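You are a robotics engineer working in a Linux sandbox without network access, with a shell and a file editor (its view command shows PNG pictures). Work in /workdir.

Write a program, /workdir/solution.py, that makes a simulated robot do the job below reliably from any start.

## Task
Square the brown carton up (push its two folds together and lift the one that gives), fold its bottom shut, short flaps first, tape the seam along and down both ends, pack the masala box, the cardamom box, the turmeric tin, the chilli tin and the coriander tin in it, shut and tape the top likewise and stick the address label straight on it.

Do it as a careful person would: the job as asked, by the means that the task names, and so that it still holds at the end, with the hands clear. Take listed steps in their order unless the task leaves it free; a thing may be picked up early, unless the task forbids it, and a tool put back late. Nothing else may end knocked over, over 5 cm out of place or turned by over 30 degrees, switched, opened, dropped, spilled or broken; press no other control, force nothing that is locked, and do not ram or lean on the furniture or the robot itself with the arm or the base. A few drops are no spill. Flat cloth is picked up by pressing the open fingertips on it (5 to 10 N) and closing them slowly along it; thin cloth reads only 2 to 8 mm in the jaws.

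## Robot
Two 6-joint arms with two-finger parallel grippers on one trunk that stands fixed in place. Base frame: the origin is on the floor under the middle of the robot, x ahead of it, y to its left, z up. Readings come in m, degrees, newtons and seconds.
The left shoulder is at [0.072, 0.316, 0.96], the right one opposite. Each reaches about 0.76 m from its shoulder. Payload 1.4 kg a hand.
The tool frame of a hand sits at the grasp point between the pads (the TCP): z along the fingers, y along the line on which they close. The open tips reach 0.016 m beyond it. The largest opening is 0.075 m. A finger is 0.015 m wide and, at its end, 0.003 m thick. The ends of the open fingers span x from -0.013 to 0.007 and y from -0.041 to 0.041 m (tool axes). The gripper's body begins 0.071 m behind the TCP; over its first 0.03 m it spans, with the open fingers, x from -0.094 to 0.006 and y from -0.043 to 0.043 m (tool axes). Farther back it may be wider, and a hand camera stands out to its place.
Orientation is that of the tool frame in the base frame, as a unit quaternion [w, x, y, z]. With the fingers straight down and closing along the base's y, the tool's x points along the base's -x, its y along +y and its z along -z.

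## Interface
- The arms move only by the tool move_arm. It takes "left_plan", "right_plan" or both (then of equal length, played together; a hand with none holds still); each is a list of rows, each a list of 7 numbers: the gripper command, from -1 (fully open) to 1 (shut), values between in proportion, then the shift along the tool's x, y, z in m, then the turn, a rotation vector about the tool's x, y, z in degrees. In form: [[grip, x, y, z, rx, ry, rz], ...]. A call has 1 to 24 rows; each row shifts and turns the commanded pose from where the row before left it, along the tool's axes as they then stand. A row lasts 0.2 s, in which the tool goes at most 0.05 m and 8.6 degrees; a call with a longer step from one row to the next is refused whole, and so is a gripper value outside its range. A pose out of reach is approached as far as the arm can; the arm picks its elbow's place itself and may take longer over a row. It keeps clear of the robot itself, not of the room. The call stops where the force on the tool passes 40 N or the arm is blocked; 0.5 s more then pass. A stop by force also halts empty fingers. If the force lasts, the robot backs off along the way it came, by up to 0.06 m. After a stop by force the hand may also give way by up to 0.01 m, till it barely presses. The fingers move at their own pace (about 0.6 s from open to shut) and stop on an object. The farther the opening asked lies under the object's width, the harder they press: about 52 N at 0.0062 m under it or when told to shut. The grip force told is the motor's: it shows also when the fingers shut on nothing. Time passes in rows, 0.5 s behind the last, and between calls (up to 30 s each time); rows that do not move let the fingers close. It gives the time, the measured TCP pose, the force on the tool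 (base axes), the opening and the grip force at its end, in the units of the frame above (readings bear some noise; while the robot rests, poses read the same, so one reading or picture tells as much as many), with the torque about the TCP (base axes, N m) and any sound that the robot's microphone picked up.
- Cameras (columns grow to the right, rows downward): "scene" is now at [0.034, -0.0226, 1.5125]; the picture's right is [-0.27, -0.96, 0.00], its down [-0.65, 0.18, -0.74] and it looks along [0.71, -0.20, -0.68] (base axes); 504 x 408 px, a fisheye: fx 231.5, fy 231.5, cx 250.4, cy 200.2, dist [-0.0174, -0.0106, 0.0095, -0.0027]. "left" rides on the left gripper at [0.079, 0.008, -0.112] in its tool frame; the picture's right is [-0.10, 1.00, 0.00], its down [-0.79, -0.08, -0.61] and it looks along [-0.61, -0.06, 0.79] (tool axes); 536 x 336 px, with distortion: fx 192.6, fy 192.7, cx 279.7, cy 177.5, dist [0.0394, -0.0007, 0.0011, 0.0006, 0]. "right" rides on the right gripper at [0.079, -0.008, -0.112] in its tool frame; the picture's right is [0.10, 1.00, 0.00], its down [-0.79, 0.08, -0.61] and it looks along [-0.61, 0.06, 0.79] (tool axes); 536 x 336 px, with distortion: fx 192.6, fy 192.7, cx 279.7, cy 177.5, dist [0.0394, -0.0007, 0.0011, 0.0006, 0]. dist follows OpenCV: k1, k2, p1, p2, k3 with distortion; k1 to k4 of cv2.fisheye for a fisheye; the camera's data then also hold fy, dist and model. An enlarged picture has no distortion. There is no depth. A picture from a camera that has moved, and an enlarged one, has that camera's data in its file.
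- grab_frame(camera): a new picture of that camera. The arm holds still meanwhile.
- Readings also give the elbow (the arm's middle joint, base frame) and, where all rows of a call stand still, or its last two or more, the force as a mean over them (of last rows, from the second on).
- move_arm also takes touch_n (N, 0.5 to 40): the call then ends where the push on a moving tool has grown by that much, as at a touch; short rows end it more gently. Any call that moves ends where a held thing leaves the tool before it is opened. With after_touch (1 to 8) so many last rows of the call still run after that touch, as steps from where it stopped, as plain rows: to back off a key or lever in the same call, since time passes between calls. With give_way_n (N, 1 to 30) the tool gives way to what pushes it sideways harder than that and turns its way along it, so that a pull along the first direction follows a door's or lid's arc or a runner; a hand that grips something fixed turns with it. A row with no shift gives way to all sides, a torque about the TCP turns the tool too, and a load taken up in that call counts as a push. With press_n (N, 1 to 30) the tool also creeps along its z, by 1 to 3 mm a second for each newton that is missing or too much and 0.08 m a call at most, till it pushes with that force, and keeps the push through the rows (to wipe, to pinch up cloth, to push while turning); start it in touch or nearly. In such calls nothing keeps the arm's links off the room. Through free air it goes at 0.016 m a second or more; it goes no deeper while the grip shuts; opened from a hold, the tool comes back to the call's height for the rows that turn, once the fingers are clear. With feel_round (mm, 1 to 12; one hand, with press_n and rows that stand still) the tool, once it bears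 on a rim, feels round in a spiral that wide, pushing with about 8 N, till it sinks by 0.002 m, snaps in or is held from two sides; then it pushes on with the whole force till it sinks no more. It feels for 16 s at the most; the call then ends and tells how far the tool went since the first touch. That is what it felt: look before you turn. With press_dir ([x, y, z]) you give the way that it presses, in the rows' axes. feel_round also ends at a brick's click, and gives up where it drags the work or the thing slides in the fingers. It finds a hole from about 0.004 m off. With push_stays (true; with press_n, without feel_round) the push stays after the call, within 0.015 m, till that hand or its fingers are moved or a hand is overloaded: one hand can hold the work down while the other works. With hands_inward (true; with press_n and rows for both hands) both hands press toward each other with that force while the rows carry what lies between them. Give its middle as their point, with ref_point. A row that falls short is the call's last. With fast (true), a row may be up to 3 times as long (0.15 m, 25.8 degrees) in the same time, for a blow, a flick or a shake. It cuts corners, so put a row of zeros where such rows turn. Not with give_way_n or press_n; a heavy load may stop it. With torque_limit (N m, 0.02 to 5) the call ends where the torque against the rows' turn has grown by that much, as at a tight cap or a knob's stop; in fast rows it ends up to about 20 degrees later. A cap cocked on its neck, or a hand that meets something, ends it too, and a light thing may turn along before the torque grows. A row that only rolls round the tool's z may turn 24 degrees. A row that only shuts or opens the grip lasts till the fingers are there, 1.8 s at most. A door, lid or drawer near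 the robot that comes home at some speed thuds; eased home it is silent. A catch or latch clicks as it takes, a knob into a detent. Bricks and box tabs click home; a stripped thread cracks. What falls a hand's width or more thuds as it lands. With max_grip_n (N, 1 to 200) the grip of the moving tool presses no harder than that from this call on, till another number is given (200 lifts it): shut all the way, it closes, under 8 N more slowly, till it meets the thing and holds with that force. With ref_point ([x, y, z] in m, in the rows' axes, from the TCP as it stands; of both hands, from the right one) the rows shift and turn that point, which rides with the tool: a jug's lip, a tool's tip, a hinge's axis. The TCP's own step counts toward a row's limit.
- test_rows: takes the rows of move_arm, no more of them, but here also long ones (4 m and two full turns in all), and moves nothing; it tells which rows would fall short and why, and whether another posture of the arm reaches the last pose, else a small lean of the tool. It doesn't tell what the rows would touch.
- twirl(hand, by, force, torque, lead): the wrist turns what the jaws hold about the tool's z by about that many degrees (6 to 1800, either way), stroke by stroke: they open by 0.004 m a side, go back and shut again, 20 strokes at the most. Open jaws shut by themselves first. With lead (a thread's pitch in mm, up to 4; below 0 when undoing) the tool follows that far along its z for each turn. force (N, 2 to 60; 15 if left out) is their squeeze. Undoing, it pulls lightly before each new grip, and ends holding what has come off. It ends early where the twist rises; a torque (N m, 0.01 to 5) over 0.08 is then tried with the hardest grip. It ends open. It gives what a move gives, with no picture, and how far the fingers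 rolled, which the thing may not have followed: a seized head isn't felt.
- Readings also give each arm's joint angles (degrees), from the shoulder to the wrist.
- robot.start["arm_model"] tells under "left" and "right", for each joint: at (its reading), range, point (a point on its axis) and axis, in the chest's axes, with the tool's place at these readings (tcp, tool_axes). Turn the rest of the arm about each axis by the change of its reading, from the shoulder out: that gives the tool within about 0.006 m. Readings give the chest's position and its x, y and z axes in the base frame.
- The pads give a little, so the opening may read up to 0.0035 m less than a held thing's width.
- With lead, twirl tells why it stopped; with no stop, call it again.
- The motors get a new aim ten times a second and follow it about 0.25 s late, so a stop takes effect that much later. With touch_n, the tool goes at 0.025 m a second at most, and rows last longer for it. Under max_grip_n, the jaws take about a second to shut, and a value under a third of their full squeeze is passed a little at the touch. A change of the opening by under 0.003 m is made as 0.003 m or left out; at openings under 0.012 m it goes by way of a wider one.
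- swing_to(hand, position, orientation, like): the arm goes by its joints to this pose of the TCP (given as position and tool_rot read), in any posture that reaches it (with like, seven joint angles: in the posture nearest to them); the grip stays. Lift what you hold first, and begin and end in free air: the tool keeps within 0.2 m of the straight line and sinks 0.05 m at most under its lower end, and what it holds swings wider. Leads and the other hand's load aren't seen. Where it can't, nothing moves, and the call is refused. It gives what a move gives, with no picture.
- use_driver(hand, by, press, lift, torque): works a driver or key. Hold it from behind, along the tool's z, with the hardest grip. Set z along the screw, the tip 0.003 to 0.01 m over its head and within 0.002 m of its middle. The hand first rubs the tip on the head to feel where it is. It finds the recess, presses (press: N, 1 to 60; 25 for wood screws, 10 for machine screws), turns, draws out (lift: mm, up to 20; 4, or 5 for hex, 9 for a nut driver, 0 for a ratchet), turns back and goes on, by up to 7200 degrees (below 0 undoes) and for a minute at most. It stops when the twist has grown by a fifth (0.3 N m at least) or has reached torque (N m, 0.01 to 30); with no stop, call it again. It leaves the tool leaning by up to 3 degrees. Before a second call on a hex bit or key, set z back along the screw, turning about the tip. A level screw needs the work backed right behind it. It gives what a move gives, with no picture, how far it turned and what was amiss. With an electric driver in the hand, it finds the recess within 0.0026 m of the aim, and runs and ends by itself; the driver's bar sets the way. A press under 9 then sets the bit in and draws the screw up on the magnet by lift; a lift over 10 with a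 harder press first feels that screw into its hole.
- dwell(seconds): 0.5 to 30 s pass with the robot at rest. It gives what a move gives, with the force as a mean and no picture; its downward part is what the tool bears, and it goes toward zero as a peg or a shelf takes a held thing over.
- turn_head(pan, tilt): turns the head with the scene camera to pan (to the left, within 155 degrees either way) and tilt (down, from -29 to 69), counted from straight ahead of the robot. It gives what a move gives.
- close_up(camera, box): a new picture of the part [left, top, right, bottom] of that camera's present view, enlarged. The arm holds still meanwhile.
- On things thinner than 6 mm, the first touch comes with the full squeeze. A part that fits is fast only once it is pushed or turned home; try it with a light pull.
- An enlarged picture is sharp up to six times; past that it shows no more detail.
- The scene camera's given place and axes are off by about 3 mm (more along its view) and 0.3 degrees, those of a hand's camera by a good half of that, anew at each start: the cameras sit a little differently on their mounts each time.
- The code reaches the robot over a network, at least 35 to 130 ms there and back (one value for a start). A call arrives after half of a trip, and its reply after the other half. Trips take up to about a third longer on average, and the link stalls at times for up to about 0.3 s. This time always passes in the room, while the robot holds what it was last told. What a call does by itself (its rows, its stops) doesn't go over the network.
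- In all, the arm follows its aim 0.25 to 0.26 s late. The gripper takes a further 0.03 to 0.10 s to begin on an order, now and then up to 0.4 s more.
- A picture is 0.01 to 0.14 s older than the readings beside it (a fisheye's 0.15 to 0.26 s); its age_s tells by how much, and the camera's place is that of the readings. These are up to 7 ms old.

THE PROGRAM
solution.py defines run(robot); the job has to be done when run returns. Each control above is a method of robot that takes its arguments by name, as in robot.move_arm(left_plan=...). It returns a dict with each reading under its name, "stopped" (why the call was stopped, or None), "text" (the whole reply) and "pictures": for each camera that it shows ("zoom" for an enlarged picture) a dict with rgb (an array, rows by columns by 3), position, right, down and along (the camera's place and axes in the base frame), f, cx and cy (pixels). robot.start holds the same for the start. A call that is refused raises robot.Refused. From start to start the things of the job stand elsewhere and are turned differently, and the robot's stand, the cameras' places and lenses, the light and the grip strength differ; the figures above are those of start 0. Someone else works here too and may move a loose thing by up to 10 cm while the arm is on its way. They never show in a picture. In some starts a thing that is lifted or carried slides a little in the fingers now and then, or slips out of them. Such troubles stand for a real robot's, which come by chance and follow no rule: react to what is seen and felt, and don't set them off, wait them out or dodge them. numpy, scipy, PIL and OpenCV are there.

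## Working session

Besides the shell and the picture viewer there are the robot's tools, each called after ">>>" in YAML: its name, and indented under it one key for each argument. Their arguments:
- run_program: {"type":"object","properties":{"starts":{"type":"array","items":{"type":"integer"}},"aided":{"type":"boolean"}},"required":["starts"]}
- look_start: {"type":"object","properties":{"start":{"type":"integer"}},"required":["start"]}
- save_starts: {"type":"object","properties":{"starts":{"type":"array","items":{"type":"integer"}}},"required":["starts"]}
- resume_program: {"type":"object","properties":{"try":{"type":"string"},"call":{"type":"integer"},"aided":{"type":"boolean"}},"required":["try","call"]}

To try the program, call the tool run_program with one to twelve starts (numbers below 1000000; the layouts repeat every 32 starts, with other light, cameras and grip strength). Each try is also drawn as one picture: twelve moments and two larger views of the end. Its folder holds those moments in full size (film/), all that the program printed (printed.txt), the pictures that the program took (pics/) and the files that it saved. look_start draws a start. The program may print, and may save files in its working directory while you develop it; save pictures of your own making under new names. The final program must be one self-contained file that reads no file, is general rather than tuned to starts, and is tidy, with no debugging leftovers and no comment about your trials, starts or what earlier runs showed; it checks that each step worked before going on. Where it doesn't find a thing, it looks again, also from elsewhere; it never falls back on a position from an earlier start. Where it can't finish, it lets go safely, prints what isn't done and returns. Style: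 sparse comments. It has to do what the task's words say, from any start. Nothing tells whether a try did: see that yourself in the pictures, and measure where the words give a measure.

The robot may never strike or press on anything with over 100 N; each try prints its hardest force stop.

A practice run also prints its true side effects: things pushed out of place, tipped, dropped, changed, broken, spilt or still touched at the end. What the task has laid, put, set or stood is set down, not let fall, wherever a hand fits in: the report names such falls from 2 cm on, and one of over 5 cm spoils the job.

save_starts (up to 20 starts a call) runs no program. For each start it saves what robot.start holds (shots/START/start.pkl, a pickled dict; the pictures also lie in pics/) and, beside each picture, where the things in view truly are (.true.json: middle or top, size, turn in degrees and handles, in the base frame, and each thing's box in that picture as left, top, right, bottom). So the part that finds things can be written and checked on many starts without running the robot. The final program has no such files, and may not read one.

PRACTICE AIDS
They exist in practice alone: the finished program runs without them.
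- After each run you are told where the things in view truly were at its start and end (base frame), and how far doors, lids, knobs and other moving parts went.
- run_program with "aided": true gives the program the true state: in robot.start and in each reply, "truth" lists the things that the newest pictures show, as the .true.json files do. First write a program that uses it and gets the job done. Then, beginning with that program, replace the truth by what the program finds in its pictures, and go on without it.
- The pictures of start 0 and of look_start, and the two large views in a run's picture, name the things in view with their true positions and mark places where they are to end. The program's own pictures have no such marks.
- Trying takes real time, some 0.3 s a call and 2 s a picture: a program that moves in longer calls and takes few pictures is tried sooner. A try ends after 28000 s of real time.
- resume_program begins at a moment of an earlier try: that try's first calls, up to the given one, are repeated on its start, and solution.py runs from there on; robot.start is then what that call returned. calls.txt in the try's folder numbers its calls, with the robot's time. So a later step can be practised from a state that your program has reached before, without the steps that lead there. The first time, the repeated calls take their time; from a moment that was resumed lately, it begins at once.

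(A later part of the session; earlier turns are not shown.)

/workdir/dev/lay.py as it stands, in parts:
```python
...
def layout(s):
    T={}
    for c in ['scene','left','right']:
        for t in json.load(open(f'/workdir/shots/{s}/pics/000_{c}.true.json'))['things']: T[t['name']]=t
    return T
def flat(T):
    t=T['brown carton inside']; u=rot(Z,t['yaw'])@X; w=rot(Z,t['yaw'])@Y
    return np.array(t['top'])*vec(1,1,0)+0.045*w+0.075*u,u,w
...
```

```bash
cd /workdir/dev; cat dbg.py boxlib.py gunlib.py tapelib.py flaplib.py mk.sh
```

```text
# ---- development helpers ----
from PIL import Image
import pickle, time
np.set_printoptions(precision=4, suppress=True, linewidth=200)
NPIC = [0]
def save(v, name):
    NPIC[0] += 1
    Image.fromarray(v.rgb if hasattr(v, 'rgb') else v).save('p%02d_%s.png' % (NPIC[0], name))
    if hasattr(v, 'rgb'):
        pickle.dump(v.__dict__, open('p%02d_%s.pkl' % (NPIC[0], name), 'wb'))
def zoomat(b, p, half, name, cam='scene', view=None):
    v = view or getattr(b, 'sceneview', None) if cam == 'scene' else view
    if v is None:
        v = b.frame(cam)
        if cam == 'scene': b.sceneview = v
    u = v.project(p)
    h, w = v.rgb.shape[:2]
    u = np.clip(u, half, [w - half, h - half])
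    r = b.robot.close_up(camera=cam, box=[float(u[0] - half), float(u[1] - half), float(u[0] + half), float(u[1] + half)])
    b.truth = r.get('truth')
    z = View(r['pictures']['zoom']); save(z, name); return z
def st(b, tag, *arms):
    for a in arms or (b.L, b.R):
        print(tag, a.name[0], 't', b.last['t'], 'p', a.p, 'e', (1000 * (a.p - a.cp)).round(1), turn_between(a.cR, a.R).round(1), 'F', a.force, 'gap', a.gap, a.squeeze, b.last['stopped'] or '', b.last.get('sound', '') or '')
def tr(b, *keys, truth=None):
    T = truth or b.last.get('truth') or []
    out = []
    for t in T:
        n = t['name'].replace('brown carton ', '')
        if 'now' in t and (not keys or 'now' in keys):
            out.append('%s=%.0f' % (''.join(w[0] for w in n.split()), t['now']))
        elif any(k == t['name'] for k in keys):
            out.append('%s %s yaw %s tilt %s' % (n, t.get('centre', t.get('top')), t.get('yaw'), t.get('tilt')))
    print('   truth:', '; '.join(sorted(out)))
def thing(b, name):
    for t in b.last.get('truth') or []:
        if t['name'] == name: return t
_take = Body.take
_KNOWN = ('stopped', 'text', 't', 'truth', 'pictures', 'chest', 'head pan', '_position', '_tool_rot', '_contact_force', '_mean force', '_wrist_torque', '_finger_gap', '_gripper_force', '_joint angles', '_elbow', 'joints allow')
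NCALL = [0]
def _logtake(self, r):
    for k in r:
        if k != 't' and not any(s in k for s in _KNOWN if s != 't'):
            print('   [t=%s] %s: %s' % (r.get('t'), k, r[k]))
    if r.get('stopped'): print('   [t=%s] STOP %s' % (r.get('t'), r['stopped']))
    return _take(self, r)
Body.take = _logtake
_KNOWN += ('stops so far',)
def peek(b, p, half=70, name='look', *more):
    zoomat(b, np.array(p), half, name)
    if b.truth:
        b.last['truth'] = b.truth
        tr(b, 'now', 'brown carton', *more)
import glob, copy
STATES = {}
_move = Body.move
def _key(b): return (round(b.last['t'], 2), tuple(b.L.p), tuple(b.R.p))
def _logmove(self, *a, **k):
    r = _move(self, *a, **k)
    STATES[_key(self)] = copy.deepcopy(([(x.cp, x.cR, x.sent, x.trim, x.twist, x.grip) for x in (self.L, self.R)], getattr(self, 'memo', {})))
    pickle.dump(STATES, open('state.pkl', 'wb'))
    return r
Body.move = _logmove
_init = Body.__init__
def _restore(self, robot):
    _init(self, robot); self.memo = {}
    if self.last['t'] > 0.5:
        me = _key(self); best = (1e9, None, None)
        for f in sorted(glob.glob('/workdir/runs/*/state.pkl'))[::-1][:60]:
            for k, v in pickle.load(open(f, 'rb')).items():
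                d = abs(k[0] - me[0]) * 0.002 + np.abs(np.array(k[1:]) - np.array(me[1:])).sum()
                if d < best[0] - 1e-9: best = (d, f, v)
        if best[0] < 0.01:
            arms, self.memo = best[2]
            for x, s in zip((self.L, self.R), arms): x.cp, x.cR, x.sent, x.trim, x.twist, x.grip = s
            return print('restored from', best[1], round(best[0], 4), me[0])
        print('no saved state')
Body.__init__ = _restore
def frame(b, sign=1):
    w = thing(b, 'brown carton')
    d = rot(Z, w['yaw'] + 90 * sign) @ X
    c = np.array(w['centre']) + 0.075 * d
    c[2] = 0
    n = d if d @ vec(0.6, 0.8, 0) > 0 else -d
    return c, np.cross(Z, n), n
def standup(b, arm, edge, d, half, c, far, height=0.177):
    """edge: middle of the upper flap's free edge; d: from it into the tube; far: where the held wall faces at the end."""
    def hold(d, pitch):
        F = np.column_stack([d, np.cross(Z, d), Z]) @ rot(Y, pitch)
        z = F @ rot(Z, -35 * arm.side) @ X
        return tool(z, arm.side * np.cross(F @ Z, z))
    R0 = hold(d, 22); g = edge + 0.014 * d
    b.travel({arm: (g - 0.06 * R0[:, 2] + 0.012 * Z, R0, opening(0.05))}); b.settle(arm)
    b.go(arm, g, step=0.012); b.go(arm, grip=1); st(b, 'flap', arm)
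    e = c + half * far + (TABLE + height - 0.014) * Z
    a0, a1 = (np.degrees(np.arctan2(v[1], v[0])) for v in (d, far))
    top = max(g[2] + 0.09, e[2] + 0.07)
    way = [(g + (e - g) * s * vec(1, 1, 0) + (z - g[2]) * Z, hold(rot(Z, a0 + (a1 - a0) * s) @ X, p)) for s, z, p in
           ((0.05, g[2] + 0.05, 30), (0.25, top, 45), (0.6, top, 65), (1, e[2] + 0.045, 88))]
    for w in way:
        b.move({arm: [w]}, step=0.015, turn=4); tr(b, 'now', 'brown carton')
    b.go(arm, e - 0.002 * Z, step=0.008); st(b, 'set', arm)
    b.go(arm, grip=opening(0.04)); b.go(arm, arm.cp - 0.06 * arm.cR[:, 2])
def truthblocks(b, *skip):
    """Obstacles from the truth."""
    T = {t['name']: t for t in b.last.get('truth') or []}
    for name, size in (('masala box', (0.085, 0.048, 0.036)), ('cardamom box', (0.085, 0.048, 0.036)), ('turmeric tin', (0.054, 0.054, 0.041)), ('chilli tin', (0.054, 0.054, 0.041)),
                       ('coriander tin', (0.054, 0.054, 0.041)), ('red tape gun', (0.31, 0.125, 0.058)), ('label feeder', (0.12, 0.118, 0.075))):
        if name in T and name not in skip: b.blocks[name] = [(np.array(T[name]['centre']), rot(Z, T[name]['yaw']), np.array(size))]
    b.blocks['card'] = [(vec(0.8, 0, 0.87), np.eye(3), vec(0.14, 0.5, 0.26))]
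def boxblock(b, c, t, size):
    b.blocks['carton'] = [(c * vec(1, 1, 0) + (TABLE + size[2] / 2) * Z, np.column_stack([t, np.cross(Z, t), Z]), np.array(size))]
ROLLER = vec(0.1425, -0.0505, 0)
def gunR(t, g):
    fw = -Z * np.cos(np.radians(g)) - t * np.sin(np.radians(g)); tr = -t * np.cos(np.radians(g)) + Z * np.sin(np.radians(g))
    return np.column_stack([fw, tr, np.cross(fw, tr)])
def names(T): return [t['name'] for t in T or []]
GP, GR = vec(-0.047, -0.0178, -0.002), rot(Y, -15) @ tool(-Z, X)
def gpose(r, t, gam):
    G = gunR(t, gam); return r + G @ (GP - ROLLER), G @ GR
def gunerr(b):
    g = thing(b, 'red tape gun'); R = b.R
    if not g: return print('   gun unseen')
    G = R.R @ GR.T; o = R.p - G @ GP
    c, h = np.array(g['centre']), np.array(g['handles'][0])
    h0 = o + G @ vec(-0.0927, -0.0178, 0)
    print('   gun err centre', (1000 * (c - o)).round(), 'handle', (1000 * (h - h0)).round(), 'tilt', g['tilt'], g['yaw'], g['foot_top_z'])
    return (c - o) + ((c - o) - (h - h0)) * 1.5
def gunspheres(p, Rt):
    G = Rt @ GR.T
    s = [(x, -0.0178, 0, 0.017) for x in np.linspace(-0.14, -0.03, 6)]
    s += [(0.037 + 0.04 * np.cos(a), 0.0085 + 0.04 * np.sin(a), z, 0.015) for a in np.linspace(0, 6, 12) for z in (-0.015, 0.015)]
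    s += [(x, y, z, 0.012) for x, y in ((0.1425, -0.0505), (0.12, -0.04), (0.1, -0.03)) for z in (-0.018, 0.018)]
    s = np.array(s); s[:, :3] = p + (s[:, :3] - GP) @ G.T
    return s
class Tape:
    def __init__(self, b, top, t):
        self.b, self.top, self.t, self.n = b, top, t, np.cross(t, Z)
        self.side = 0.0
    def pose(self, s, h, gam):
        return gpose(self.top + s * self.t + h * Z, self.t, gam)
    def at(self, s, h, ft, fz, gam):
        r = self.top + s * self.t + h * Z + self.side * self.n
        G = gunR(self.t, gam)
        return self.b.R.loaded(*gpose(r, self.t, gam), (ft * self.t - fz * Z, r), (5 * Z, r + G @ (vec(0.02, 0, 0) - ROLLER)))
    def where(self):
        R, t = self.b.R, self.t
        G = R.R @ GR.T; r = R.p + G @ (ROLLER - GP) - self.top
        return vec(r @ t, r @ self.n, r[2]), np.degrees(np.arctan2(-G[:, 0] @ t, -G[2, 0]))
    def play(self, *W, step=0.01):
        R = self.b.R
        if self.b.move({R: [self.at(*w) for w in W]}, step=step, turn=4, rest=1): raise SystemExit
        r, g = self.where()
        print(np.round(W[-1], 3).tolist(), (1000 * r).round(), 'g %d' % g, 'F', vec(R.force @ self.t, R.force @ self.n, R.force[2]).round())
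        self.side -= 0.5 * r[1]
        return r
def flap_pose(arm, c, t, rim, short, a, face=1):
    """Pose whose shut fingertips hold the flap on that arm's side at angle a, from outside (face 1) or inside."""
    n = np.cross(t, Z)
    d = -arm.side * (t if short else n)
    hinge = c + rim * Z - d * (0.11 if short else 0.075)
    if not short:
        R = tool(-Z + 0.6 * d - (0.55 if arm.side > 0 else 0.1) * t, t)
    elif arm.side > 0:
        R = tool(-Z + np.interp(a, (30, 120), (0.7, 0.45)) * d, t)
    else:
        R = tool(-Z + np.interp(a, (0, 120), (0.75, 0.45)) * n, -n)
        hinge = hinge - 0.015 * n
    s, k = np.sin(np.radians(a)), np.cos(np.radians(a))
    tip = hinge + 0.056 * (s * d + k * Z) + 0.006 * face * (s * Z - k * d)
    if face * a < 0:
        tip = hinge + 0.076 * (s * d + k * Z) - 0.02 * Z - 0.006 * face * d
    return tip - 0.016 * R[:, 2], R, 1
def bar_pose(c, t, rim, h):
    n = np.cross(t, Z)
    R = rot(t, -BARLEAN) @ tool(-Z - 0.79 * t, -t)
    return c + (rim + h) * Z - 0.058 * t - 0.028 * n - R @ vec(-0.005, 0, 0.016), R, 1
BARLEAN = 5
def sweep(b, arms, c, t, rim, short, angles, face=1, **kw):
    A = np.concatenate([np.linspace(u, v, 2 + int(abs(v - u) / 15))[1:] for u, v in zip(angles, angles[1:])])
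    return b.move({k: [flap_pose(k, c, t, rim, short, a, face) for a in A] for k in arms}, step=0.016, **kw)
def reach_flaps(b, arms, c, t, rim, short, a, face=1):
    goal = {k: flap_pose(k, c, t, rim, short, a, face) for k in arms}
    b.travel({k: (p * vec(1, 1, 0) + (rim + 0.115) * Z, R, 1) for k, (p, R, _) in goal.items()}); b.settle(*arms, within=0.004)
    b.move({k: [w] for k, w in goal.items()}, step=0.02)
def upframe(b):
    w = thing(b, 'brown carton'); d = rot(Z, w['yaw'] - 90) @ X
    return (np.array(w['centre']) + 0.0765 * d) * vec(1, 1, 0), np.cross(Z, d), d
#!/bin/bash
cd /workdir/dev; cat base.py dbg.py "$@" > /workdir/solution.py; python3 -m py_compile /workdir/solution.py
```

```bash
cd /workdir/dev; for f in e10 e13 e15 e20 e21 e22 e24; do echo "#### $f"; cat $f.py; done; tail -5 ../runs/049_start28/calls.txt; ls ../runs/049_start28
```

```text
#### e10
def run(robot):
    b = Body(robot); L, R = b.L, b.R
    b.head(0, 58)
    x = 0.405
    RL = rot(X, -40) @ rot(Y, -5) @ down(); RR = rot(X, 8) @ rot(Y, -5) @ down()
    l = vec(x, 0.212, 0.751)
    b.move({L: [(l + 0.1 * Z, RL, 1), (l + 0.024 * Z,)], R: [(vec(x, -0.199, 0.86), RR, 1), (vec(x, -0.199, 0.775),)]})
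    b.move({L: [(l,)], R: [(vec(x, -0.199, 0.757),)]}, step=0.005)
    b.go(R, R.cp + 0.02 * Y, step=0.008); tr(b, 'now', 'brown carton')
    def ang():
        w = thing(b, 'brown carton left wall') or thing(b, 'brown carton right wall')
        return w and w['now']
    def hold(F): return [L.loaded(l, RL, -F * Y - (8 + 0.3 * F) * Z)]
    tip = R.cp.copy()
    b.move({R: [R.loaded(tip, RR, 8 * Y)], L: hold(8)}, step=0.005, turn=2)
    tip[1] = R.p[1]
    for F in (12, 18, 22, 26, 30):
        b.move({R: [R.loaded(tip + 0.025 * Z, RR, F * Y)], L: hold(F)}, step=0.005, turn=2, rest=1)
        print(F, 'R', R.p[1:], R.force[1:], 'L', L.p[1:], L.force[1:], ang(), thing(b, 'brown carton')['foot_top_z'])
        if ang() > 5: break
    def fold(th):
        a = np.radians(th); return tip + vec(0, 0.15 * (1 - np.cos(a)), 0.15 * np.sin(a) - 0.005)
    for th in (25, 45, 70, 85):
        b.move({R: [R.loaded(fold(th), RR, 5 * Y)], L: hold(5)}, step=0.008, turn=3, rest=1)
        print(th, 'R', R.p[1:], R.force[1:], 'L', L.p[1:], L.force[1:], ang(), thing(b, 'brown carton')['foot_top_z'])
    b.move({R: [(fold(60), RR), (fold(40),), (fold(20) - 0.02 * Y,)], L: hold(2)}, step=0.01); tr(b, 'now', 'brown carton')
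    zoomat(b, vec(0.4, 0.05, 0.8), 70, 'free'); tr(b, 'now', 'brown carton', truth=b.truth)
    c = thing(b, 'brown carton')['centre']; th0 = ang()
    B = vec(x, c[1] - 0.11, 0.7435)
    RF = rot(X, 15) @ rot(Y, -10) @ down()
    def corner(th):
        a = np.radians(th); return B + vec(0, -0.15 * np.cos(a) - 0.002, 0.15 * np.sin(a) + 0.003)
    def hook(th, dz=0.0):
        return corner(th) - 0.0045 * RF[:, 2] + 0.02 * RF[:, 1] + dz * Z
    b.move({R: [(R.cp + 0.08 * Z,), (hook(th0, 0.03) - 0.01 * Y, RF, opening(0.04)), (hook(th0) - 0.01 * Y,)]}, step=0.015)
    for th in (45, 65, 85):
        b.move({R: [R.loaded(hook(th), RF, 3 * Y - (th - 45) / 8 * Z)], L: hold(3)}, step=0.008, turn=3, rest=1)
        print(th, 'R', R.p[1:], R.force[1:], 'L', L.p[1:], L.force[1:], ang(), thing(b, 'brown carton')['centre'])
    b.move({L: [(l + vec(0, 0.04, 0.04), RL), (l + vec(0, 0.12, 0.18),)]}); tr(b, 'now', 'brown carton')
    for th in (105, 125, 145):
        b.move({R: [R.loaded(hook(th), RF, 2 * Y - 5 * Z)]}, step=0.008, turn=3, rest=1)
        zoomat(b, vec(0.4, 0.1, 0.8), 70, 'over'); b.last['truth'] = b.truth
        print(th, 'R', R.p[1:], R.force[1:], ang(), thing(b, 'brown carton')['centre'])
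    b.move({R: [(hook(120), RF), (hook(95, 0.005),), (hook(75, 0.01),), (hook(75, 0.06) - 0.15 * Y,)]}, step=0.01)
    zoomat(b, vec(0.4, 0.05, 0.8), 70, 'free'); tr(b, 'now', 'brown carton', truth=b.truth)
#### e13
def run(robot):
    b = Body(robot); L, R = b.L, b.R
    s = 30
    def Rg(F):
        z = F @ rot(Z, s) @ X; return tool(z, -np.cross(F @ Z, z))
    R0 = Rg(rot(Y, 25)); g = vec(0.298, 0.03, 0.897)
    b.move({R: [(vec(0.26, -0.1, 1.02),)], L: [(vec(0.33, 0.36, 1.0), down())]})
    b.move({R: b.arc(R, g - 0.06 * R0[:, 2], R0)}); b.go(R, grip=-0.3)
    b.go(R, g, step=0.01)
    b.go(R, grip=1)
    b.go(R, g + 0.13 * Z, Rg(rot(Y, 45)), step=0.015)
    e = vec(0.35 + 0.079, 0.0, 0.984)
    b.move({R: b.arc(R, e + 0.04 * Z, Rg(rot(Y, 88)))}, step=0.015, turn=4)
    b.go(R, e, step=0.008); peek(b, (0.35, 0.0, 0.9))
    b.go(R, grip=0); b.go(R, R.cp + vec(0, -0.03, 0.05)); b.move({R: b.arc(R, vec(0.3, -0.2, 1.02), down())}); peek(b, (0.35, 0.0, 0.9))
    def hinge(name):
        t = thing(b, 'brown carton %s bottom flap' % name); print(t); return np.array(t['pivot'])
    hr, hl = hinge('right'), hinge('left')
    u = unit(hl - hr); w = np.cross(u, Z)
    def tip(arm, a, r=0.056):
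        h, d = (hl, -u) if arm is L else (hr, u)
        Rt = rot(w, -12 * arm.side) @ rot(Y, -8) @ down(np.degrees(np.arctan2(w[1], w[0])))
        a = np.radians(a)
        return h + r * (np.sin(a) * d + np.cos(a) * Z) + 0.008 * (np.sin(a) * Z - np.cos(a) * d) - 0.014 * Rt[:, 2] - 0.02 * w, Rt, 1
    b.move({a: [(tip(a, -30)[0] + 0.04 * Z - 0.02 * Y * -a.side, tip(a, -30)[1], 1), tip(a, -30)] for a in (L, R)}, step=0.02)
    for top in (45, 90, 140):
        b.move({k: [tip(k, a) for a in np.linspace(-15, top, top // 12)] for k in (L, R)}, step=0.015, rest=2); st(b, top); peek(b, (0.35, 0.0, 0.9))
        b.move({k: [tip(k, a) for a in np.linspace(top, -20, 6)] for k in (L, R)}, step=0.015); peek(b, (0.35, 0.0, 0.9))
#### e15
def run(robot):
    b = Body(robot); L, R = b.L, b.R
    peek(b, (0.35, 0.0, 0.9))
    def hinge(name):
        t = thing(b, 'brown carton %s bottom flap' % name); return np.array(t['pivot'])
    hr, hl = hinge('right'), hinge('left')
    u = unit(hl - hr); w = np.cross(u, Z)
    def tip(arm, a, r=0.056):
        h, d = (hl, -u) if arm is L else (hr, u)
        Rt = tool(-Z + d * np.tan(np.radians(np.interp(a, (0, 100, 150), (40, 35, 17)))), -d)
        a = np.radians(a)
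        return h + r * (np.sin(a) * d + np.cos(a) * Z) + 0.008 * (np.sin(a) * Z - np.cos(a) * d) - 0.014 * Rt[:, 2], Rt, 1
    b.move({k: [tip(k, a) for a in (-20, 20, 40)] for k in (L, R)}, step=0.015)
    for top, wait in ((125, 30), (125, 0), (125, 0), (155, 0), (170, 0), (185, 0)):
        if b.move({k: [tip(k, a) for a in np.linspace(50, top, top // 12)] for k in (L, R)}, step=0.015, rest=3): break
        st(b, top)
        if wait: b.take(robot.dwell(seconds=wait)); st(b, top)
        peek(b, (0.35, 0.0, 0.9))
        b.move({k: [tip(k, a) for a in np.linspace(top, 40, 6)] for k in (L, R)}, step=0.015); peek(b, (0.35, 0.0, 0.9))
    b.take(robot.dwell(seconds=30)); peek(b, (0.35, 0.0, 0.9))
#### e20
def run(robot):
    b = Body(robot); L, R = b.L, b.R
    b.move({a: [(a.p + vec(0, a.side * 0.06, 0.05),)] for a in (L, R)}); b.travel({R: (vec(0.33, -0.3, 0.97), down())})
    peek(b, (0.38, 0.02, 0.9)); c, t, n = frame(b)
    def grip(c, n, dz=0):
        t = np.cross(Z, n); z = unit(-Z - 0.6 * t)
        return c + 0.075 * n + vec(0, 0, 0.975 + dz), tool(z, t)
    p, Rg = grip(c, n)
    b.travel({L: (p - 0.06 * Rg[:, 2], Rg, -0.3)})
    b.go(L, p, step=0.01); b.go(L, grip=1)
    C = vec(0.45, 0.03, 0)
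    way = [grip(c + (C - c) * s, rot(Z, 1 + 62 * s) @ X, 0.015) for s in np.linspace(0, 1, 8)]
    b.move({L: way + [grip(C, rot(Z, 63) @ X, -0.002)]}, step=0.012, turn=5)
    b.go(L, grip=-0.3); b.go(L, L.cp - 0.06 * L.cR[:, 2])
    peek(b, (0.43, 0.02, 0.9)); c, t, n = frame(b); print(c, t, n)
    def tip(arm, a, r=0.057):
        d = -arm.side * n; h = c - 0.075 * d + 0.917 * Z
        Rt = tool(-Z + 0.7 * d - (0.55 if arm is L else 0.1) * t, t)
        a = np.radians(a)
        return h + r * (np.sin(a) * d + np.cos(a) * Z) + 0.006 * (np.sin(a) * Z - np.cos(a) * d) - 0.014 * Rt[:, 2], Rt, 1
    b.travel({a: (tip(a, -25)[0] + 0.03 * Z, tip(a, -25)[1], 1) for a in (L, R)})
    b.move({k: [tip(k, a) for a in np.linspace(-25, 97, 10)] for k in (L, R)}, step=0.012, rest=2); tr(b, 'now')
    b.move({k: [tip(k, a) for a in np.linspace(97, -10, 6)] for k in (L, R)}, step=0.015)
    b.travel({R: (vec(0.33, -0.3, 0.95), down())})
    gc, G = vec(0.438, -0.281, 0.769), rot(Z, 2)
    h = gc + G @ vec(-0.085, -0.0178, -0.003); Rg = down(2)
    b.move({R: [(h + vec(0, 0, 0.1), Rg, -1), (h + 0.05 * Z,)]}); b.settle(R); b.go(R, h, step=0.01); b.go(R, grip=1)
    b.go(R, R.cp + 0.08 * Z, step=0.02)
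    b.move({R: [(vec(0.3, -0.14, 0.85), down(-40)), (vec(0.3, -0.14, 0.8),)]}, step=0.02); b.settle(R); b.go(R, vec(0.3, -0.14, 0.766), step=0.01)
    b.go(R, grip=-1); b.go(R, R.cp + 0.1 * Z)
    g = thing(b, 'red tape gun'); print(g)
    gc = np.array(g['centre']); G = rot(Z, g['yaw'])
    h = gc + G @ GP
    b.travel({R: (h + 0.1 * Z, G @ GR, -1)}); b.go(R, h + 0.05 * Z, step=0.015); b.settle(R)
    b.go(R, h, step=0.01); b.go(R, grip=1)
    b.go(R, R.cp + 0.12 * Z - 0.03 * Y, step=0.02)
    peek(b, (0.43, 0.02, 0.9)); c, t, n = frame(b)
    top = c + 0.919 * Z
    T = Tape(b, top.copy(), t); play = T.play
    RL = tool(-Z - 0.6 * t, t); pl = top + 0.06 * t - 0.014 * RL[:, 2]
    b.travel({R: gpose(top - 0.16 * t - 0.05 * Z - 0.12 * n, t, 0), L: (pl + 0.08 * Z, RL, opening(0.06))}); b.settle(L)
    b.move({L: [L.loaded(pl + 0.004 * Z, RL, (-14 * Z, pl))]}, step=0.01, rest=2); st(b, 'pin', L)
    play((-0.15, -0.05, 0, 0, 0), step=0.015); b.settle(R, pose=T.pose(-0.15, -0.05, 0)); T.side = 0
    peek(b, top - 0.1 * t + 0.1 * Z, 70); e = gunerr(b)
    b.memo.update(c=c, t=t, n=n, top=top - e)
    b.go(R)
#### e21
def run(robot):
    b = Body(robot); L, R = b.L, b.R
    m = b.memo; c, t, n, top = m['c'], m['t'], m['n'], m['top']
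    T = Tape(b, top.copy(), t); play = T.play
    r = play((-0.124, -0.05, 7, 0, 0)); T.top += (r[0] + 0.124) * t
    r = play((-0.124, -0.03, 7, -1, 0))
    r = play((-0.124, -0.03 - r[2] - 0.03 + 0.022, 7, -1, 0)); h = -0.008 - r[2] - 0.016
    r = play((-0.124, -0.010, 0, -1, 0))
    r = play((-0.124, 0.02, 0, -1, 5), (-0.103, 0.02, 0, 0, 10))
    r = play((-0.103, 0.012, 0.3, 7, 12)); T.top += (r[2] - 0.012) * Z
    r = play((-0.05, 0.012, 1, 7, 15))
    b.go(L, L.cp + 0.06 * Z + 0.02 * t, step=0.01); L.resync()
    z = unit(-Z - 1.4 * n - 0.4 * t); RL = tool(z, -Z); pl = c + 0.919 * Z + 0.06 * n - 0.014 * z
    b.move({L: [(L.cp + 0.1 * n,)]}); b.travel({L: (pl + 0.03 * Z + 0.03 * n, RL, opening(0.04))}); b.go(L, pl + 0.02 * Z); b.settle(L)
    b.move({L: [L.loaded(pl, RL, (-14 * Z, pl))]}, step=0.008, rest=2)
    play((0.02, 0.012, 1, 7, 30)); r = play((0.08, 0.012, 1, 7, 50)); T.top += (r[2] - 0.012) * Z
    b.memo.update(top=T.top.copy(), side=T.side); b.go(R)
    r = play((0.18 - r[0], 0.012, 1, 7, 54))
    r = play((0.1, 0.02, 0, 0, 54))
    r = play((0.13, 0.02, 0, 0, 54), (0.13, -0.006, 0, 0, 54))
    r = play((0.124, -0.006, -7, 0, 54)); r = play((0.124, -0.05, -7, 1, 54))
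    peek(b, top + 0.05 * t, 60)
    b.heard = []
    for g in (46, 40, 33, 26, 19, 12):
        play((0.124, -0.05, -5, 0, g))
        if 'snap' in b.heard: break
    play((0.17, -0.05, 0, 0, g)); play((0.17, 0.05, 0, 0, 0))
    b.go(L, L.cp + 0.06 * Z + 0.04 * n, step=0.01)
    b.travel({R: gpose(top - 0.2 * n + 0.02 * Z, t, 0)})
    peek(b, top, 55)
#### e22
def run(robot):
    b = Body(robot); L, R = b.L, b.R
    peek(b, (0.43, 0.0, 0.85), 70, 'parked', 'red tape gun'); c, t, n = frame(b); print(c, t, n)
    def hands(P, n, a, F, off=0.0):
        Rl = tool(rot(n, a - 82) @ -Z - n, -n)
        Rr = tool(rot(n, a - 58) @ -Z + n, n) @ rot(Z, -90)
        tl, tr_ = P + (0.0765 + off) * n, P - (0.0765 + off) * n
        pl, pr = tl - Rl @ vec(0.005, 0, 0.016), tr_ - Rr @ vec(0, 0, 0.017)
        return {L: (*L.loaded(pl, Rl, (-F * n, tl)), opening(0.055)), R: (*R.loaded(pr, Rr, (F * n, tr_)), 1)}
    def show(tag):
        w = thing(b, 'brown carton'); print(tag, b.last['t'], w and (w['centre'], w['yaw'], w['tilt'], w['foot_top_z']), L.force, R.force)
    P = c + 0.868 * Z; truthblocks(b); boxblock(b, c, t, (0.225, 0.155, 0.18))
    b.travel(hands(P, n, 0, 0, 0.04))
    b.move({a: [w] for a, w in hands(P, n, 0, 0, 0.02).items()}, step=0.02); b.settle(L, R)
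    b.move({a: [w] for a, w in hands(P, n, 0, 11).items()}, step=0.006, turn=2, rest=1); show('pinch')
    n0 = np.degrees(np.arctan2(n[1], n[0])); n1 = rot(Z, 78) @ X; f = np.cross(n1, Z)
    pivot = vec(0.325, 0.035, TABLE)
    def rolled(a): return pivot + rot(n1, a) @ (0.127 * Z - 0.112 * f)
    way = [hands(c + (rolled(55) - c) * s * vec(1, 1, 0) + z * Z, rot(Z, n0 + (78 - n0) * s) @ X, 60 * s, 12) for s, z in ((0, 0.91), (0.25, 0.925), (0.5, 0.935), (0.75, 0.935), (1, 0.925))]
    way += [hands(rolled(a), n1, a, 12) for a in (60, 70, 80, 90)]
    for w in way:
        b.move({a: [w[a]] for a in (L, R)}, step=0.012, turn=4); show('roll')
    b.move({a: [w, (w[0] + 0.02 * a.side * n1,)] for a, w in hands(rolled(90), n1, 85, 0, 0.025).items()}, step=0.012)
    boxblock(b, rolled(90) - 0.037 * f, f, (0.18, 0.155, 0.225))
    peek(b, P, 70, 'free')
    b.travel({L: (vec(0.33, 0.33, 0.98), down(), 1)})
    f = thing(b, 'brown carton left top flap'); print(f)
    d = unit(np.array(f['pivot']) - f['handles'][0]); edge = np.array(f['pivot']) - 0.076 * d; d = unit(d * vec(1, 1, 0))
    standup(b, R, edge, d, 0.11, vec(0.44, 0.02, 0), rot(Z, -28) @ X)
    boxblock(b, vec(0.44, 0.02, 0), rot(Z, 152) @ X, (0.225, 0.155, 0.18))
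    b.travel({R: (vec(0.33, -0.3, 0.98), down(), 1)})
    peek(b, P, 70, 'up'); b.go(R)
#### e24
def run(robot):
    b = Body(robot); L, R = b.L, b.R
    P = vec(0.44, 0.02, 0.85); rim = 0.841
    peek(b, P, 110); truthblocks(b); c, t, n = upframe(b); print(c, t); boxblock(b, c, t, (0.225, 0.155, 0.18))
    goods = {x['name']: x for x in b.last['truth'] if x['name'].endswith(('tin', 'box'))}; print(goods)
    for short in (0, 1):
        reach_flaps(b, (L, R), c, t, rim, short, 22, -1)
        sweep(b, (L, R), c, t, rim, short, (22, -88), -1, rest=1); st(b, 'spread'); tr(b, 'now', 'brown carton')
        sweep(b, (L, R), c, t, rim, short, (-88, -20), -1)
        b.move({k: [(k.cp + 0.04 * Z,)] for k in (L, R)}); tr(b, 'now', 'brown carton')
    boxblock(b, c, t, (0.33, 0.26, 0.165))
    b.travel({R: (vec(0.33, -0.33, 0.98), down(), 1)})
    b.travel({L: (vec(0.33, 0.33, 0.98), down(), -1)})
    peek(b, P, 70); c, t, n = upframe(b)
    b.memo.update(goods=goods); b.go(L)
    for name, s, nn, pitch in (('masala box', -0.058, -0.034, 22), ('cardamom box', -0.058, 0.034, 22), ('turmeric tin', 0.075, -0.034, 3), ('chilli tin', 0.075, 0.034, 3)):
        g = goods[name]; p = np.array(g['centre'])
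        out = np.degrees(np.arctan2(p[1] - 0.3, p[0] - 0.06))
        yaw = out + (wrap(g['yaw'] - out, 180) if 'box' in name else 0)
        Rg = rot(Z, yaw) @ rot(Y, -pitch) @ down(); p[2] = 0.768
        print(name, yaw, solve(L, p, Rg)[1], solve(L, p + 0.05 * Z, Rg)[1])
        b.travel({L: (p + 0.05 * Z, Rg, -1)}); b.settle(L); save(b.frame('left'), 'over')
        b.go(L, p, step=0.012); b.go(L, grip=1, max_grip_n=25); st(b, name, L); del b.blocks[name]
        L.load = np.array([[x, 0, 0.008, 0.028] for x in (-0.02, 0.02)])
        b.go(L, p + 0.05 * Z, step=0.02)
        Rp = rot(t, -6 * np.sign(nn)) @ rot(Z, np.degrees(np.arctan2(-t[1], -t[0]))) @ rot(Y, -pitch) @ down()
        q = c + s * t + nn * n + 0.777 * Z
        b.travel({L: (q + 0.175 * Z + 0.01 * t, rot(n, -max(0, 14 - pitch) - 6) @ Rp)}); b.go(L, q + 0.11 * Z, Rp, step=0.02); b.settle(L); save(b.frame('left'), 'in')
        b.go(L, q + 0.015 * Z, step=0.015); st(b, 'low', L); b.go(L, q, step=0.006, rest=1); st(b, 'set', L); tr(b, name, 'brown carton', 'now')
        b.go(L, grip=opening(L.gap + 0.012)); L.load = np.zeros((0, 4))
        b.move({L: [(q + 0.11 * Z,), (q + 0.175 * Z + 0.01 * t, rot(n, -max(0, 14 - pitch) - 6) @ Rp)]}, step=0.025); tr(b, name, 'brown carton', 'now')
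    b.travel({L: (vec(0.33, 0.33, 0.98), down(), -1)}); peek(b, P, 60); b.go(L)
282 534.0 s move_arm
283 536.2 s move_arm
284 538.5 s move_arm
285 538.6 s close_up
286 539.5 s move_arm
calls.txt
film
film.png
p01_look.pkl
p01_look.png
p02_look.pkl
p02_look.png
p03_over.pkl
p03_over.png
p04_in.pkl
p04_in.png
p05_over.pkl
p05_over.png
p06_in.pkl
p06_in.png
p07_over.pkl
p07_over.png
p08_in.pkl
p08_in.png
p09_over.pkl
p09_over.png
p10_in.pkl
p10_in.png
p11_look.pkl
p11_look.png
pics
printed.txt
solution.py
state.pkl
```

```bash
cd /workdir; python3 -c "
import json
T=json.load(open('shots/28/pics/000_scene.true.json'))
for t in T['things']: print(t)
"; cat dev/e18.py dev/e19.py dev/e17.py
```

```text
{'name': 'brown carton', 'centre': [0.415, 0.075, 0.742], 'size': [0.22, 0.101, 0.004], 'yaw': -90.0, 'tilt': 0, 'foot_top_z': [0.74, 0.743]}
{'name': 'masala box', 'centre': [0.49, 0.444, 0.758], 'size': [0.085, 0.048, 0.036], 'yaw': -144.0, 'tilt': 0, 'foot_top_z': [0.74, 0.776], 'box': [119, 236, 136, 253]}
{'name': 'brown carton inside', 'top': [0.37, 0.075, 0.818], 'size': [0.208, 0.138], 'yaw': -90.0}
{'name': 'cardamom box', 'centre': [0.553, 0.277, 0.758], 'size': [0.085, 0.048, 0.036], 'yaw': 27.0, 'tilt': 0, 'foot_top_z': [0.74, 0.776], 'box': [155, 213, 175, 237]}
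{'name': 'turmeric tin', 'centre': [0.27, 0.364, 0.76], 'size': [0.054, 0.054, 0.041], 'yaw': -55.0, 'tilt': 0, 'foot_top_z': [0.74, 0.781], 'box': [126, 282, 146, 302]}
{'name': 'chilli tin', 'centre': [0.374, 0.37, 0.76], 'size': [0.054, 0.054, 0.041], 'yaw': 18.0, 'tilt': 0, 'foot_top_z': [0.74, 0.781], 'box': [129, 256, 146, 275]}
{'name': 'coriander tin', 'centre': [0.624, 0.187, 0.76], 'size': [0.054, 0.054, 0.041], 'yaw': -115.0, 'tilt': 0, 'foot_top_z': [0.74, 0.781], 'box': [181, 200, 194, 217]}
{'name': 'address label', 'centre': [0.405, -0.43, 0.815], 'size': [0.076, 0.114, 0.0], 'yaw': -90.0, 'tilt': 0, 'foot_top_z': [0.814, 0.816], 'box': [339, 220, 368, 249]}
{'name': 'label feeder', 'centre': [0.431, -0.43, 0.777], 'size': [0.12, 0.118, 0.075], 'yaw': -90.0, 'tilt': 0, 'foot_top_z': [0.74, 0.815], 'box': [326, 215, 369, 251]}
{'name': 'red tape gun', 'centre': [0.438, -0.281, 0.769], 'size': [0.307, 0.125, 0.058], 'yaw': 2.0, 'tilt': 0, 'foot_top_z': [0.74, 0.798], 'handles': [[0.346, -0.302, 0.769]], 'box': [290, 199, 333, 276]}
{'name': 'brown carton left bottom flap', 'centre': [0.33, 0.11, 0.748], 'handles': [[0.3, 0.086, 0.749]], 'moves': 'turns', 'axis': [0.0, -1.0, 0.03], 'pivot': [0.368, 0.11, 0.748], 'now': 0.0, 'shut_open': [90.0, 0.0], 'box': [184, 263, 228, 290]}
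{'name': 'brown carton left wall', 'centre': [0.415, 0.11, 0.748], 'moves': 'turns', 'axis': [-1.0, 0.0, 0.0], 'pivot': [0.415, 0.035, 0.749], 'now': 2.0, 'shut_open': [90.0, 0.0], 'box': [184, 241, 227, 270]}
{'name': 'brown carton front bottom flap', 'centre': [0.326, 0.075, 0.742], 'handles': [[0.296, 0.111, 0.742]], 'moves': 'turns', 'axis': [0.0, 1.0, 0.0], 'pivot': [0.364, 0.075, 0.742], 'now': 0.0, 'shut_open': [90.0, 0.0], 'box': [185, 266, 245, 291]}
{'name': 'brown carton left top flap', 'centre': [0.5, 0.11, 0.748], 'handles': [[0.53, 0.11, 0.748]], 'moves': 'turns', 'axis': [0.0, 1.0, -0.03], 'pivot': [0.462, 0.11, 0.748], 'now': 0.0, 'shut_open': [90.0, 0.0], 'box': [187, 225, 226, 246]}
{'name': 'brown carton right bottom flap', 'centre': [0.33, -0.11, 0.744], 'handles': [[0.3, -0.086, 0.744]], 'moves': 'turns', 'axis': [0.0, 1.0, -0.03], 'pivot': [0.368, -0.11, 0.744], 'now': -0.0, 'shut_open': [90.0, 0.0]}
{'name': 'brown carton front top flap', 'centre': [0.504, 0.075, 0.742], 'handles': [[0.534, 0.075, 0.742]], 'moves': 'turns', 'axis': [0.0, -1.0, 0.0], 'pivot': [0.466, 0.075, 0.742], 'now': 0.0, 'shut_open': [90.0, 0.0]}
def run(robot):
    b = Body(robot); L, R = b.L, b.R
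    c, t, n = vec(0.394, 0.017, 0), rot(Z, 152) @ X, rot(Z, 62) @ X
    top = c + 0.919 * Z + 0.010 * n - 0.005 * t + 0.002 * Z
    T = Tape(b, top, t); play = T.play
    sp, sR = T.at(0.0, 0.012, 2, 7, 20); R.trim = vec(0.008, 0.007, 0.016) * 0
    R.cp, R.cR = R.sent = sp, sR
    b.go(L, L.cp + 0.05 * Z + 0.02 * n, step=0.01); L.resync()
    z = unit(-Z - 0.9 * n - 0.5 * t)
    b.travel({L: (top + 0.11 * n + 0.09 * Z + 0.0 * t, tool(z, -Z), -1)})
    v = b.frame('left'); save(v, 'left')
    def look(tag): zoomat(b, top + 0.02 * t + 0.01 * Z, 55, tag, cam='left', view=v)
    look('a')
    play((0.0, 0.03, 1, 0, 20)); look('lift')
    play((0.025, 0.03, 1, 0, 20)); look('air')
    play((0.025, 0.012, 1, 7, 20)); look('land')
    play((0.05, 0.012, 1.5, 2, 20)); look('2N')
    play((0.075, 0.012, 1.5, 4, 20)); look('4N')
    for g in (0, -20, -35, -45, -55): play((0.075, 0.012, 1, 5, g))
    look('tilt')
    play((0.1, 0.05, 1, 0, -45)); look('off')
def run(robot):
    b = Body(robot); L, R = b.L, b.R
    c, t, n = vec(0.394, 0.017, 0), rot(Z, 152) @ X, rot(Z, 62) @ X
    g = thing(b, 'red tape gun')
    gc = np.array(g['centre']); G = rot(Z, g['yaw'])
    h = gc + G @ GP
    b.travel({R: (h + 0.1 * Z, G @ GR, -1)}); b.go(R, h + 0.05 * Z, step=0.015); b.settle(R)
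    b.go(R, h, step=0.01); b.go(R, grip=1)
    b.go(R, R.cp + 0.12 * Z - 0.03 * Y, step=0.02)
    top = c + 0.919 * Z
    T = Tape(b, top.copy(), t); play = T.play
    RL = tool(-Z - 0.6 * t, t); pl = top + 0.06 * t - 0.014 * RL[:, 2]
    b.travel({R: gpose(top - 0.17 * t - 0.05 * Z - 0.12 * n, t, 0), L: (pl + 0.08 * Z, RL, opening(0.06))}); b.settle(L)
    b.move({L: [L.loaded(pl + 0.004 * Z, RL, (-14 * Z, pl))]}, step=0.01, rest=2); st(b, 'pin', L)
    play((-0.16, -0.05, 0, 0, 0), step=0.015); b.settle(R, pose=T.pose(-0.16, -0.05, 0)); T.side = 0; print('trim', R.trim)
    peek(b, top - 0.1 * t + 0.1 * Z, 70); e = gunerr(b)
    T.top -= e if e is not None else 0
    r = play((-0.124, -0.05, 4, 0, 0)); T.top += (r[0] + 0.124) * t
    r = play((-0.124, -0.02, 3, -1, 0), (-0.124, 0.02, 2.2, -1, 8))
    r = play((-0.1, 0.012, 0.3, 6, 12)); T.top += (r[2] - 0.012) * Z
    r = play((-0.05, 0.012, 1, 6, 15))
    b.go(L, L.cp + 0.06 * Z + 0.02 * t, step=0.01); L.resync()
    z = unit(-Z - 1.4 * n - 0.4 * t); RL = tool(z, -Z); pl = c + 0.919 * Z + 0.06 * n - 0.014 * z
    b.move({L: [(L.cp + 0.1 * n,)]}); b.travel({L: (pl + 0.03 * Z + 0.03 * n, RL, opening(0.04))}); b.go(L, pl + 0.02 * Z); b.settle(L)
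    b.move({L: [L.loaded(pl, RL, (-14 * Z, pl))]}, step=0.008, rest=2)
    play((0.02, 0.012, 1, 6, 30)); r = play((0.09, 0.012, 1, 5, 47)); T.top += (r[2] - 0.012) * Z
    for s in np.arange(0.108, 0.16, 0.006):
        r = play((s, 0.012, 1, 4, 47))
        if r[2] < 0.001: break
    r = play((0.124, -0.012, -3, 1, 47)); r = play((0.124, -0.05, -3, 1, 47))
    peek(b, top + 0.05 * t, 60)
    b.heard = []
    for g in (40, 33, 26, 19, 12):
        play((0.124, -0.05, -3, 0, g))
        if 'snap' in b.heard: break
    play((0.17, -0.05, 0, 0, g)); play((0.17, 0.05, 0, 0, 0))
    b.go(L, L.cp + 0.06 * Z + 0.04 * n, step=0.01)
    b.travel({R: gpose(top - 0.2 * n + 0.02 * Z, t, 0)})
    peek(b, top, 55)
def run(robot):
    b = Body(robot); L, R = b.L, b.R
    c, t, n = vec(0.394, 0.017, 0), rot(Z, 152) @ X, rot(Z, 62) @ X
    top = c + 0.919 * Z + 0.010 * n - 0.005 * t + 0.002 * Z
    b.go(L, L.cp + 0.003 * Z, rest=2)
    T = Tape(b, top, t); play = T.play
    play((-0.124, -0.05, 2, 0, 0), (-0.124, -0.05, 5, 0, 0), (-0.124, -0.025, 4, -2, 0), (-0.124, -0.005, 1.5, -2, 0), (-0.122, 0.016, 0, -2, 5), (-0.10, 0.016, 2, 0, 12), (-0.1, 0.012, 1, 7, 12), (-0.06, 0.012, 2, 7, 12))
    peek(b, top - 0.05 * t, 40)
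    b.go(L, L.cp + 0.06 * Z + 0.02 * t, step=0.01); L.resync()
    z = unit(-Z - 1.4 * n - 0.4 * t); RL = tool(z, -Z); pl = c + 0.919 * Z + 0.06 * n - 0.014 * z
    b.move({L: [(L.cp + 0.1 * n,)]}); b.travel({L: (pl + 0.03 * Z + 0.03 * n, RL, opening(0.04))}); b.go(L, pl + 0.02 * Z); b.settle(L)
    b.move({L: [L.loaded(pl, RL, -14 * Z)]}, step=0.008, rest=2); st(b, 'side', L)
    play((0.0, 0.012, 2, 7, 20), (0.085, 0.012, 2, 7, 30))
    peek(b, top + 0.05 * t, 60)
    play((0.105, 0.012, 2, 3, 40), (0.135, 0.012, 2, 0, 50), (0.15, -0.02, 1, 1, 55), (0.124, -0.05, 0, 2, 60), (0.124, -0.05, -4, 2, 60))
    peek(b, top + 0.05 * t, 60)
```

```bash
cd /workdir; python3 mont.py /tmp/m.png 3 runs/049_start28/p03_over.png runs/049_start28/p04_in.png runs/049_start28/p07_over.png runs/049_start28/p09_over.png runs/049_start28/p10_in.png runs/049_start28/p11_look.png; cat mont.py; cat dev/lay.py dev/off.py
```

```text
import sys
from PIL import Image, ImageDraw
out=sys.argv[1]; n=int(sys.argv[2]); fs=sys.argv[3:]
ims=[Image.open(f).convert('RGB') for f in fs]
w=max(i.width for i in ims); h=max(i.height for i in ims)
W=Image.new('RGB',(w*n,h*((len(ims)+n-1)//n)))
for i,im in enumerate(ims):
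    ImageDraw.Draw(im).text((3,3),fs[i].split('/')[-1],fill=(255,255,0))
    W.paste(im,(i%n*w,i//n*h))
W.save(out)
from off import *
import json
def layout(s):
    T={}
    for c in ['scene','left','right']:
        for t in json.load(open(f'/workdir/shots/{s}/pics/000_{c}.true.json'))['things']: T[t['name']]=t
    return T
def flat(T):
    t=T['brown carton inside']; u=rot(Z,t['yaw'])@X; w=rot(Z,t['yaw'])@Y
    return np.array(t['top'])*vec(1,1,0)+0.045*w+0.075*u,u,w
if __name__=='__main__':
  W=np.full((4*420,8*260,3),255,np.uint8)
  for s in range(32):
    T=layout(s); c,u,w=flat(T)
    def px(p): return (int(s%8*260+130-(p[1])*190),int(s//8*420+300-p[0]*190))
    im=np.full((330,520,3),255,np.uint8)
    def px(p): return (int(260-p[1]*380),int(330-p[0]*380))
    def rect(c,u,w,a,b,col): cv2.polylines(im,[np.array([px(c+u*i*a/2+w*j*b/2) for i,j in((1,1),(1,-1),(-1,-1),(-1,1))])],True,col,2)
    rect(c,u,w,0.37,0.25,(0,100,160)); rect(c,u,w,0.37,0.1,(0,100,160))
    for k,t in T.items():
        if 'size' in t and 'carton' not in k:
            if 'tin' in k: cv2.circle(im,px(t['centre']),10,(0,150,0),2)
            else: rect(np.array(t['centre']),rot(Z,t['yaw'])@X,rot(Z,t['yaw'])@Y,*t['size'][:2],(0,0,255) if 'gun' in k else (200,0,0))
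    for y in(0.3,-0.3): cv2.circle(im,px((0.06,y)),5,(0,0,0),-1); cv2.circle(im,px((0.06,y)),int(0.48*380),(200,200,200),1)
    cv2.putText(im,'%d yaw %d'%(s,T['brown carton inside']['yaw']),(5,20),0,0.7,(0,0,0),2); cv2.rectangle(im,(0,0),(519,329),(0,0,0),1)
    globals().setdefault('ims',[]).append(im)
  cv2.imwrite('/tmp/a.png',cv2.resize(np.vstack([np.hstack(ims[i:i+4]) for i in range(0,32,4)]),None,fx=.7,fy=.7,interpolation=cv2.INTER_AREA))
import sys; sys.path.insert(0,'/workdir/dev')
from base import *
import pickle
np.set_printoptions(precision=3, suppress=True, linewidth=200)
S=pickle.load(open('/workdir/shots/4/start.pkl','rb'))
L,R=Arm('left',S),Arm('right',S)
def loadview(f):
    v=View.__new__(View); v.__dict__.update(pickle.load(open(f,'rb'))); return v
def chk(a,p,Rm,tag=''):
    q,m=solve(a,np.array(p,float),Rm); print(tag,a.name,np.array(p),np.degrees(q).round(0),round(m,1)); return m
```

View /tmp/m.png

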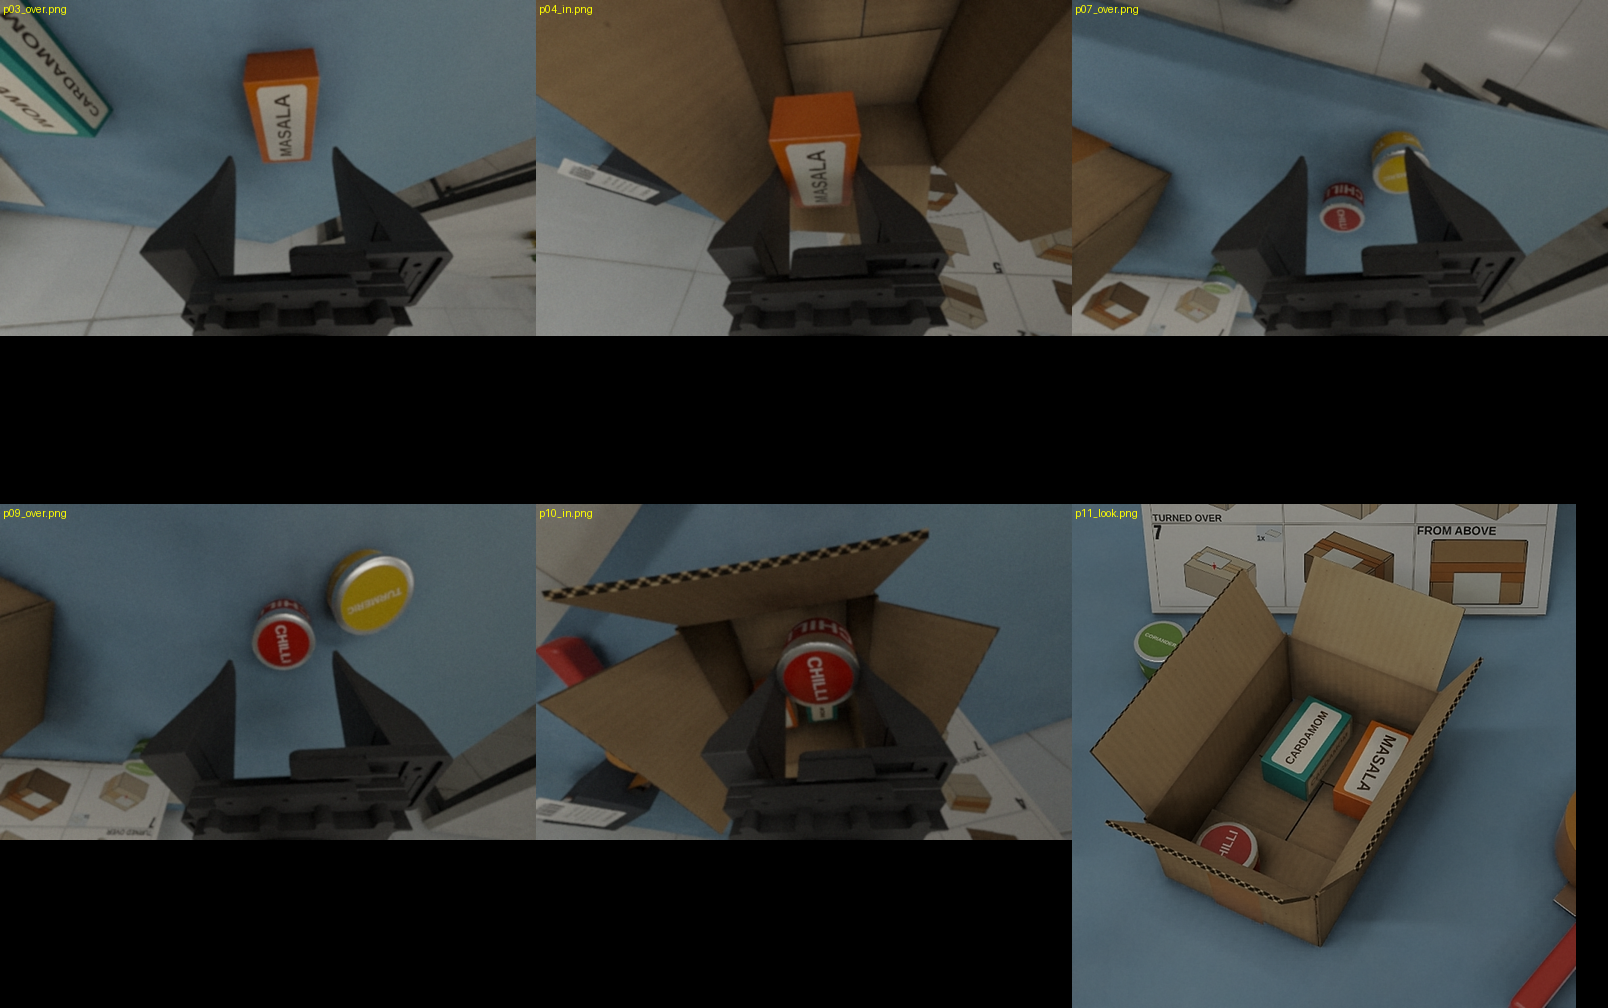

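```bash
cd /workdir/dev; python3 lay.py; python3 -c "
from lay import *
for s in range(32):
    T=layout(s); c,u,w=flat(T)
    g=T['red tape gun']; f=T['label feeder']; l=T['address label']
    print(s, c[:2], int(T['brown carton inside']['yaw']), 'gun', g['centre'][:2], g['yaw'], 'feeder', f['centre'][:2], f['yaw'], l['centre'][:2], l['yaw'])
"
```

```text
0 [0.511 0.044] -104 gun [0.538, -0.281] 2.0 feeder [0.43, -0.453] -112.0 [0.406, -0.443] -112.0Traceback (most recent call last):
  File "<string>", line 5, in <module>
    g=T['red tape gun']; f=T['label feeder']; l=T['address label']
      ~^^^^^^^^^^^^^^^^
KeyError: 'red tape gun'
```

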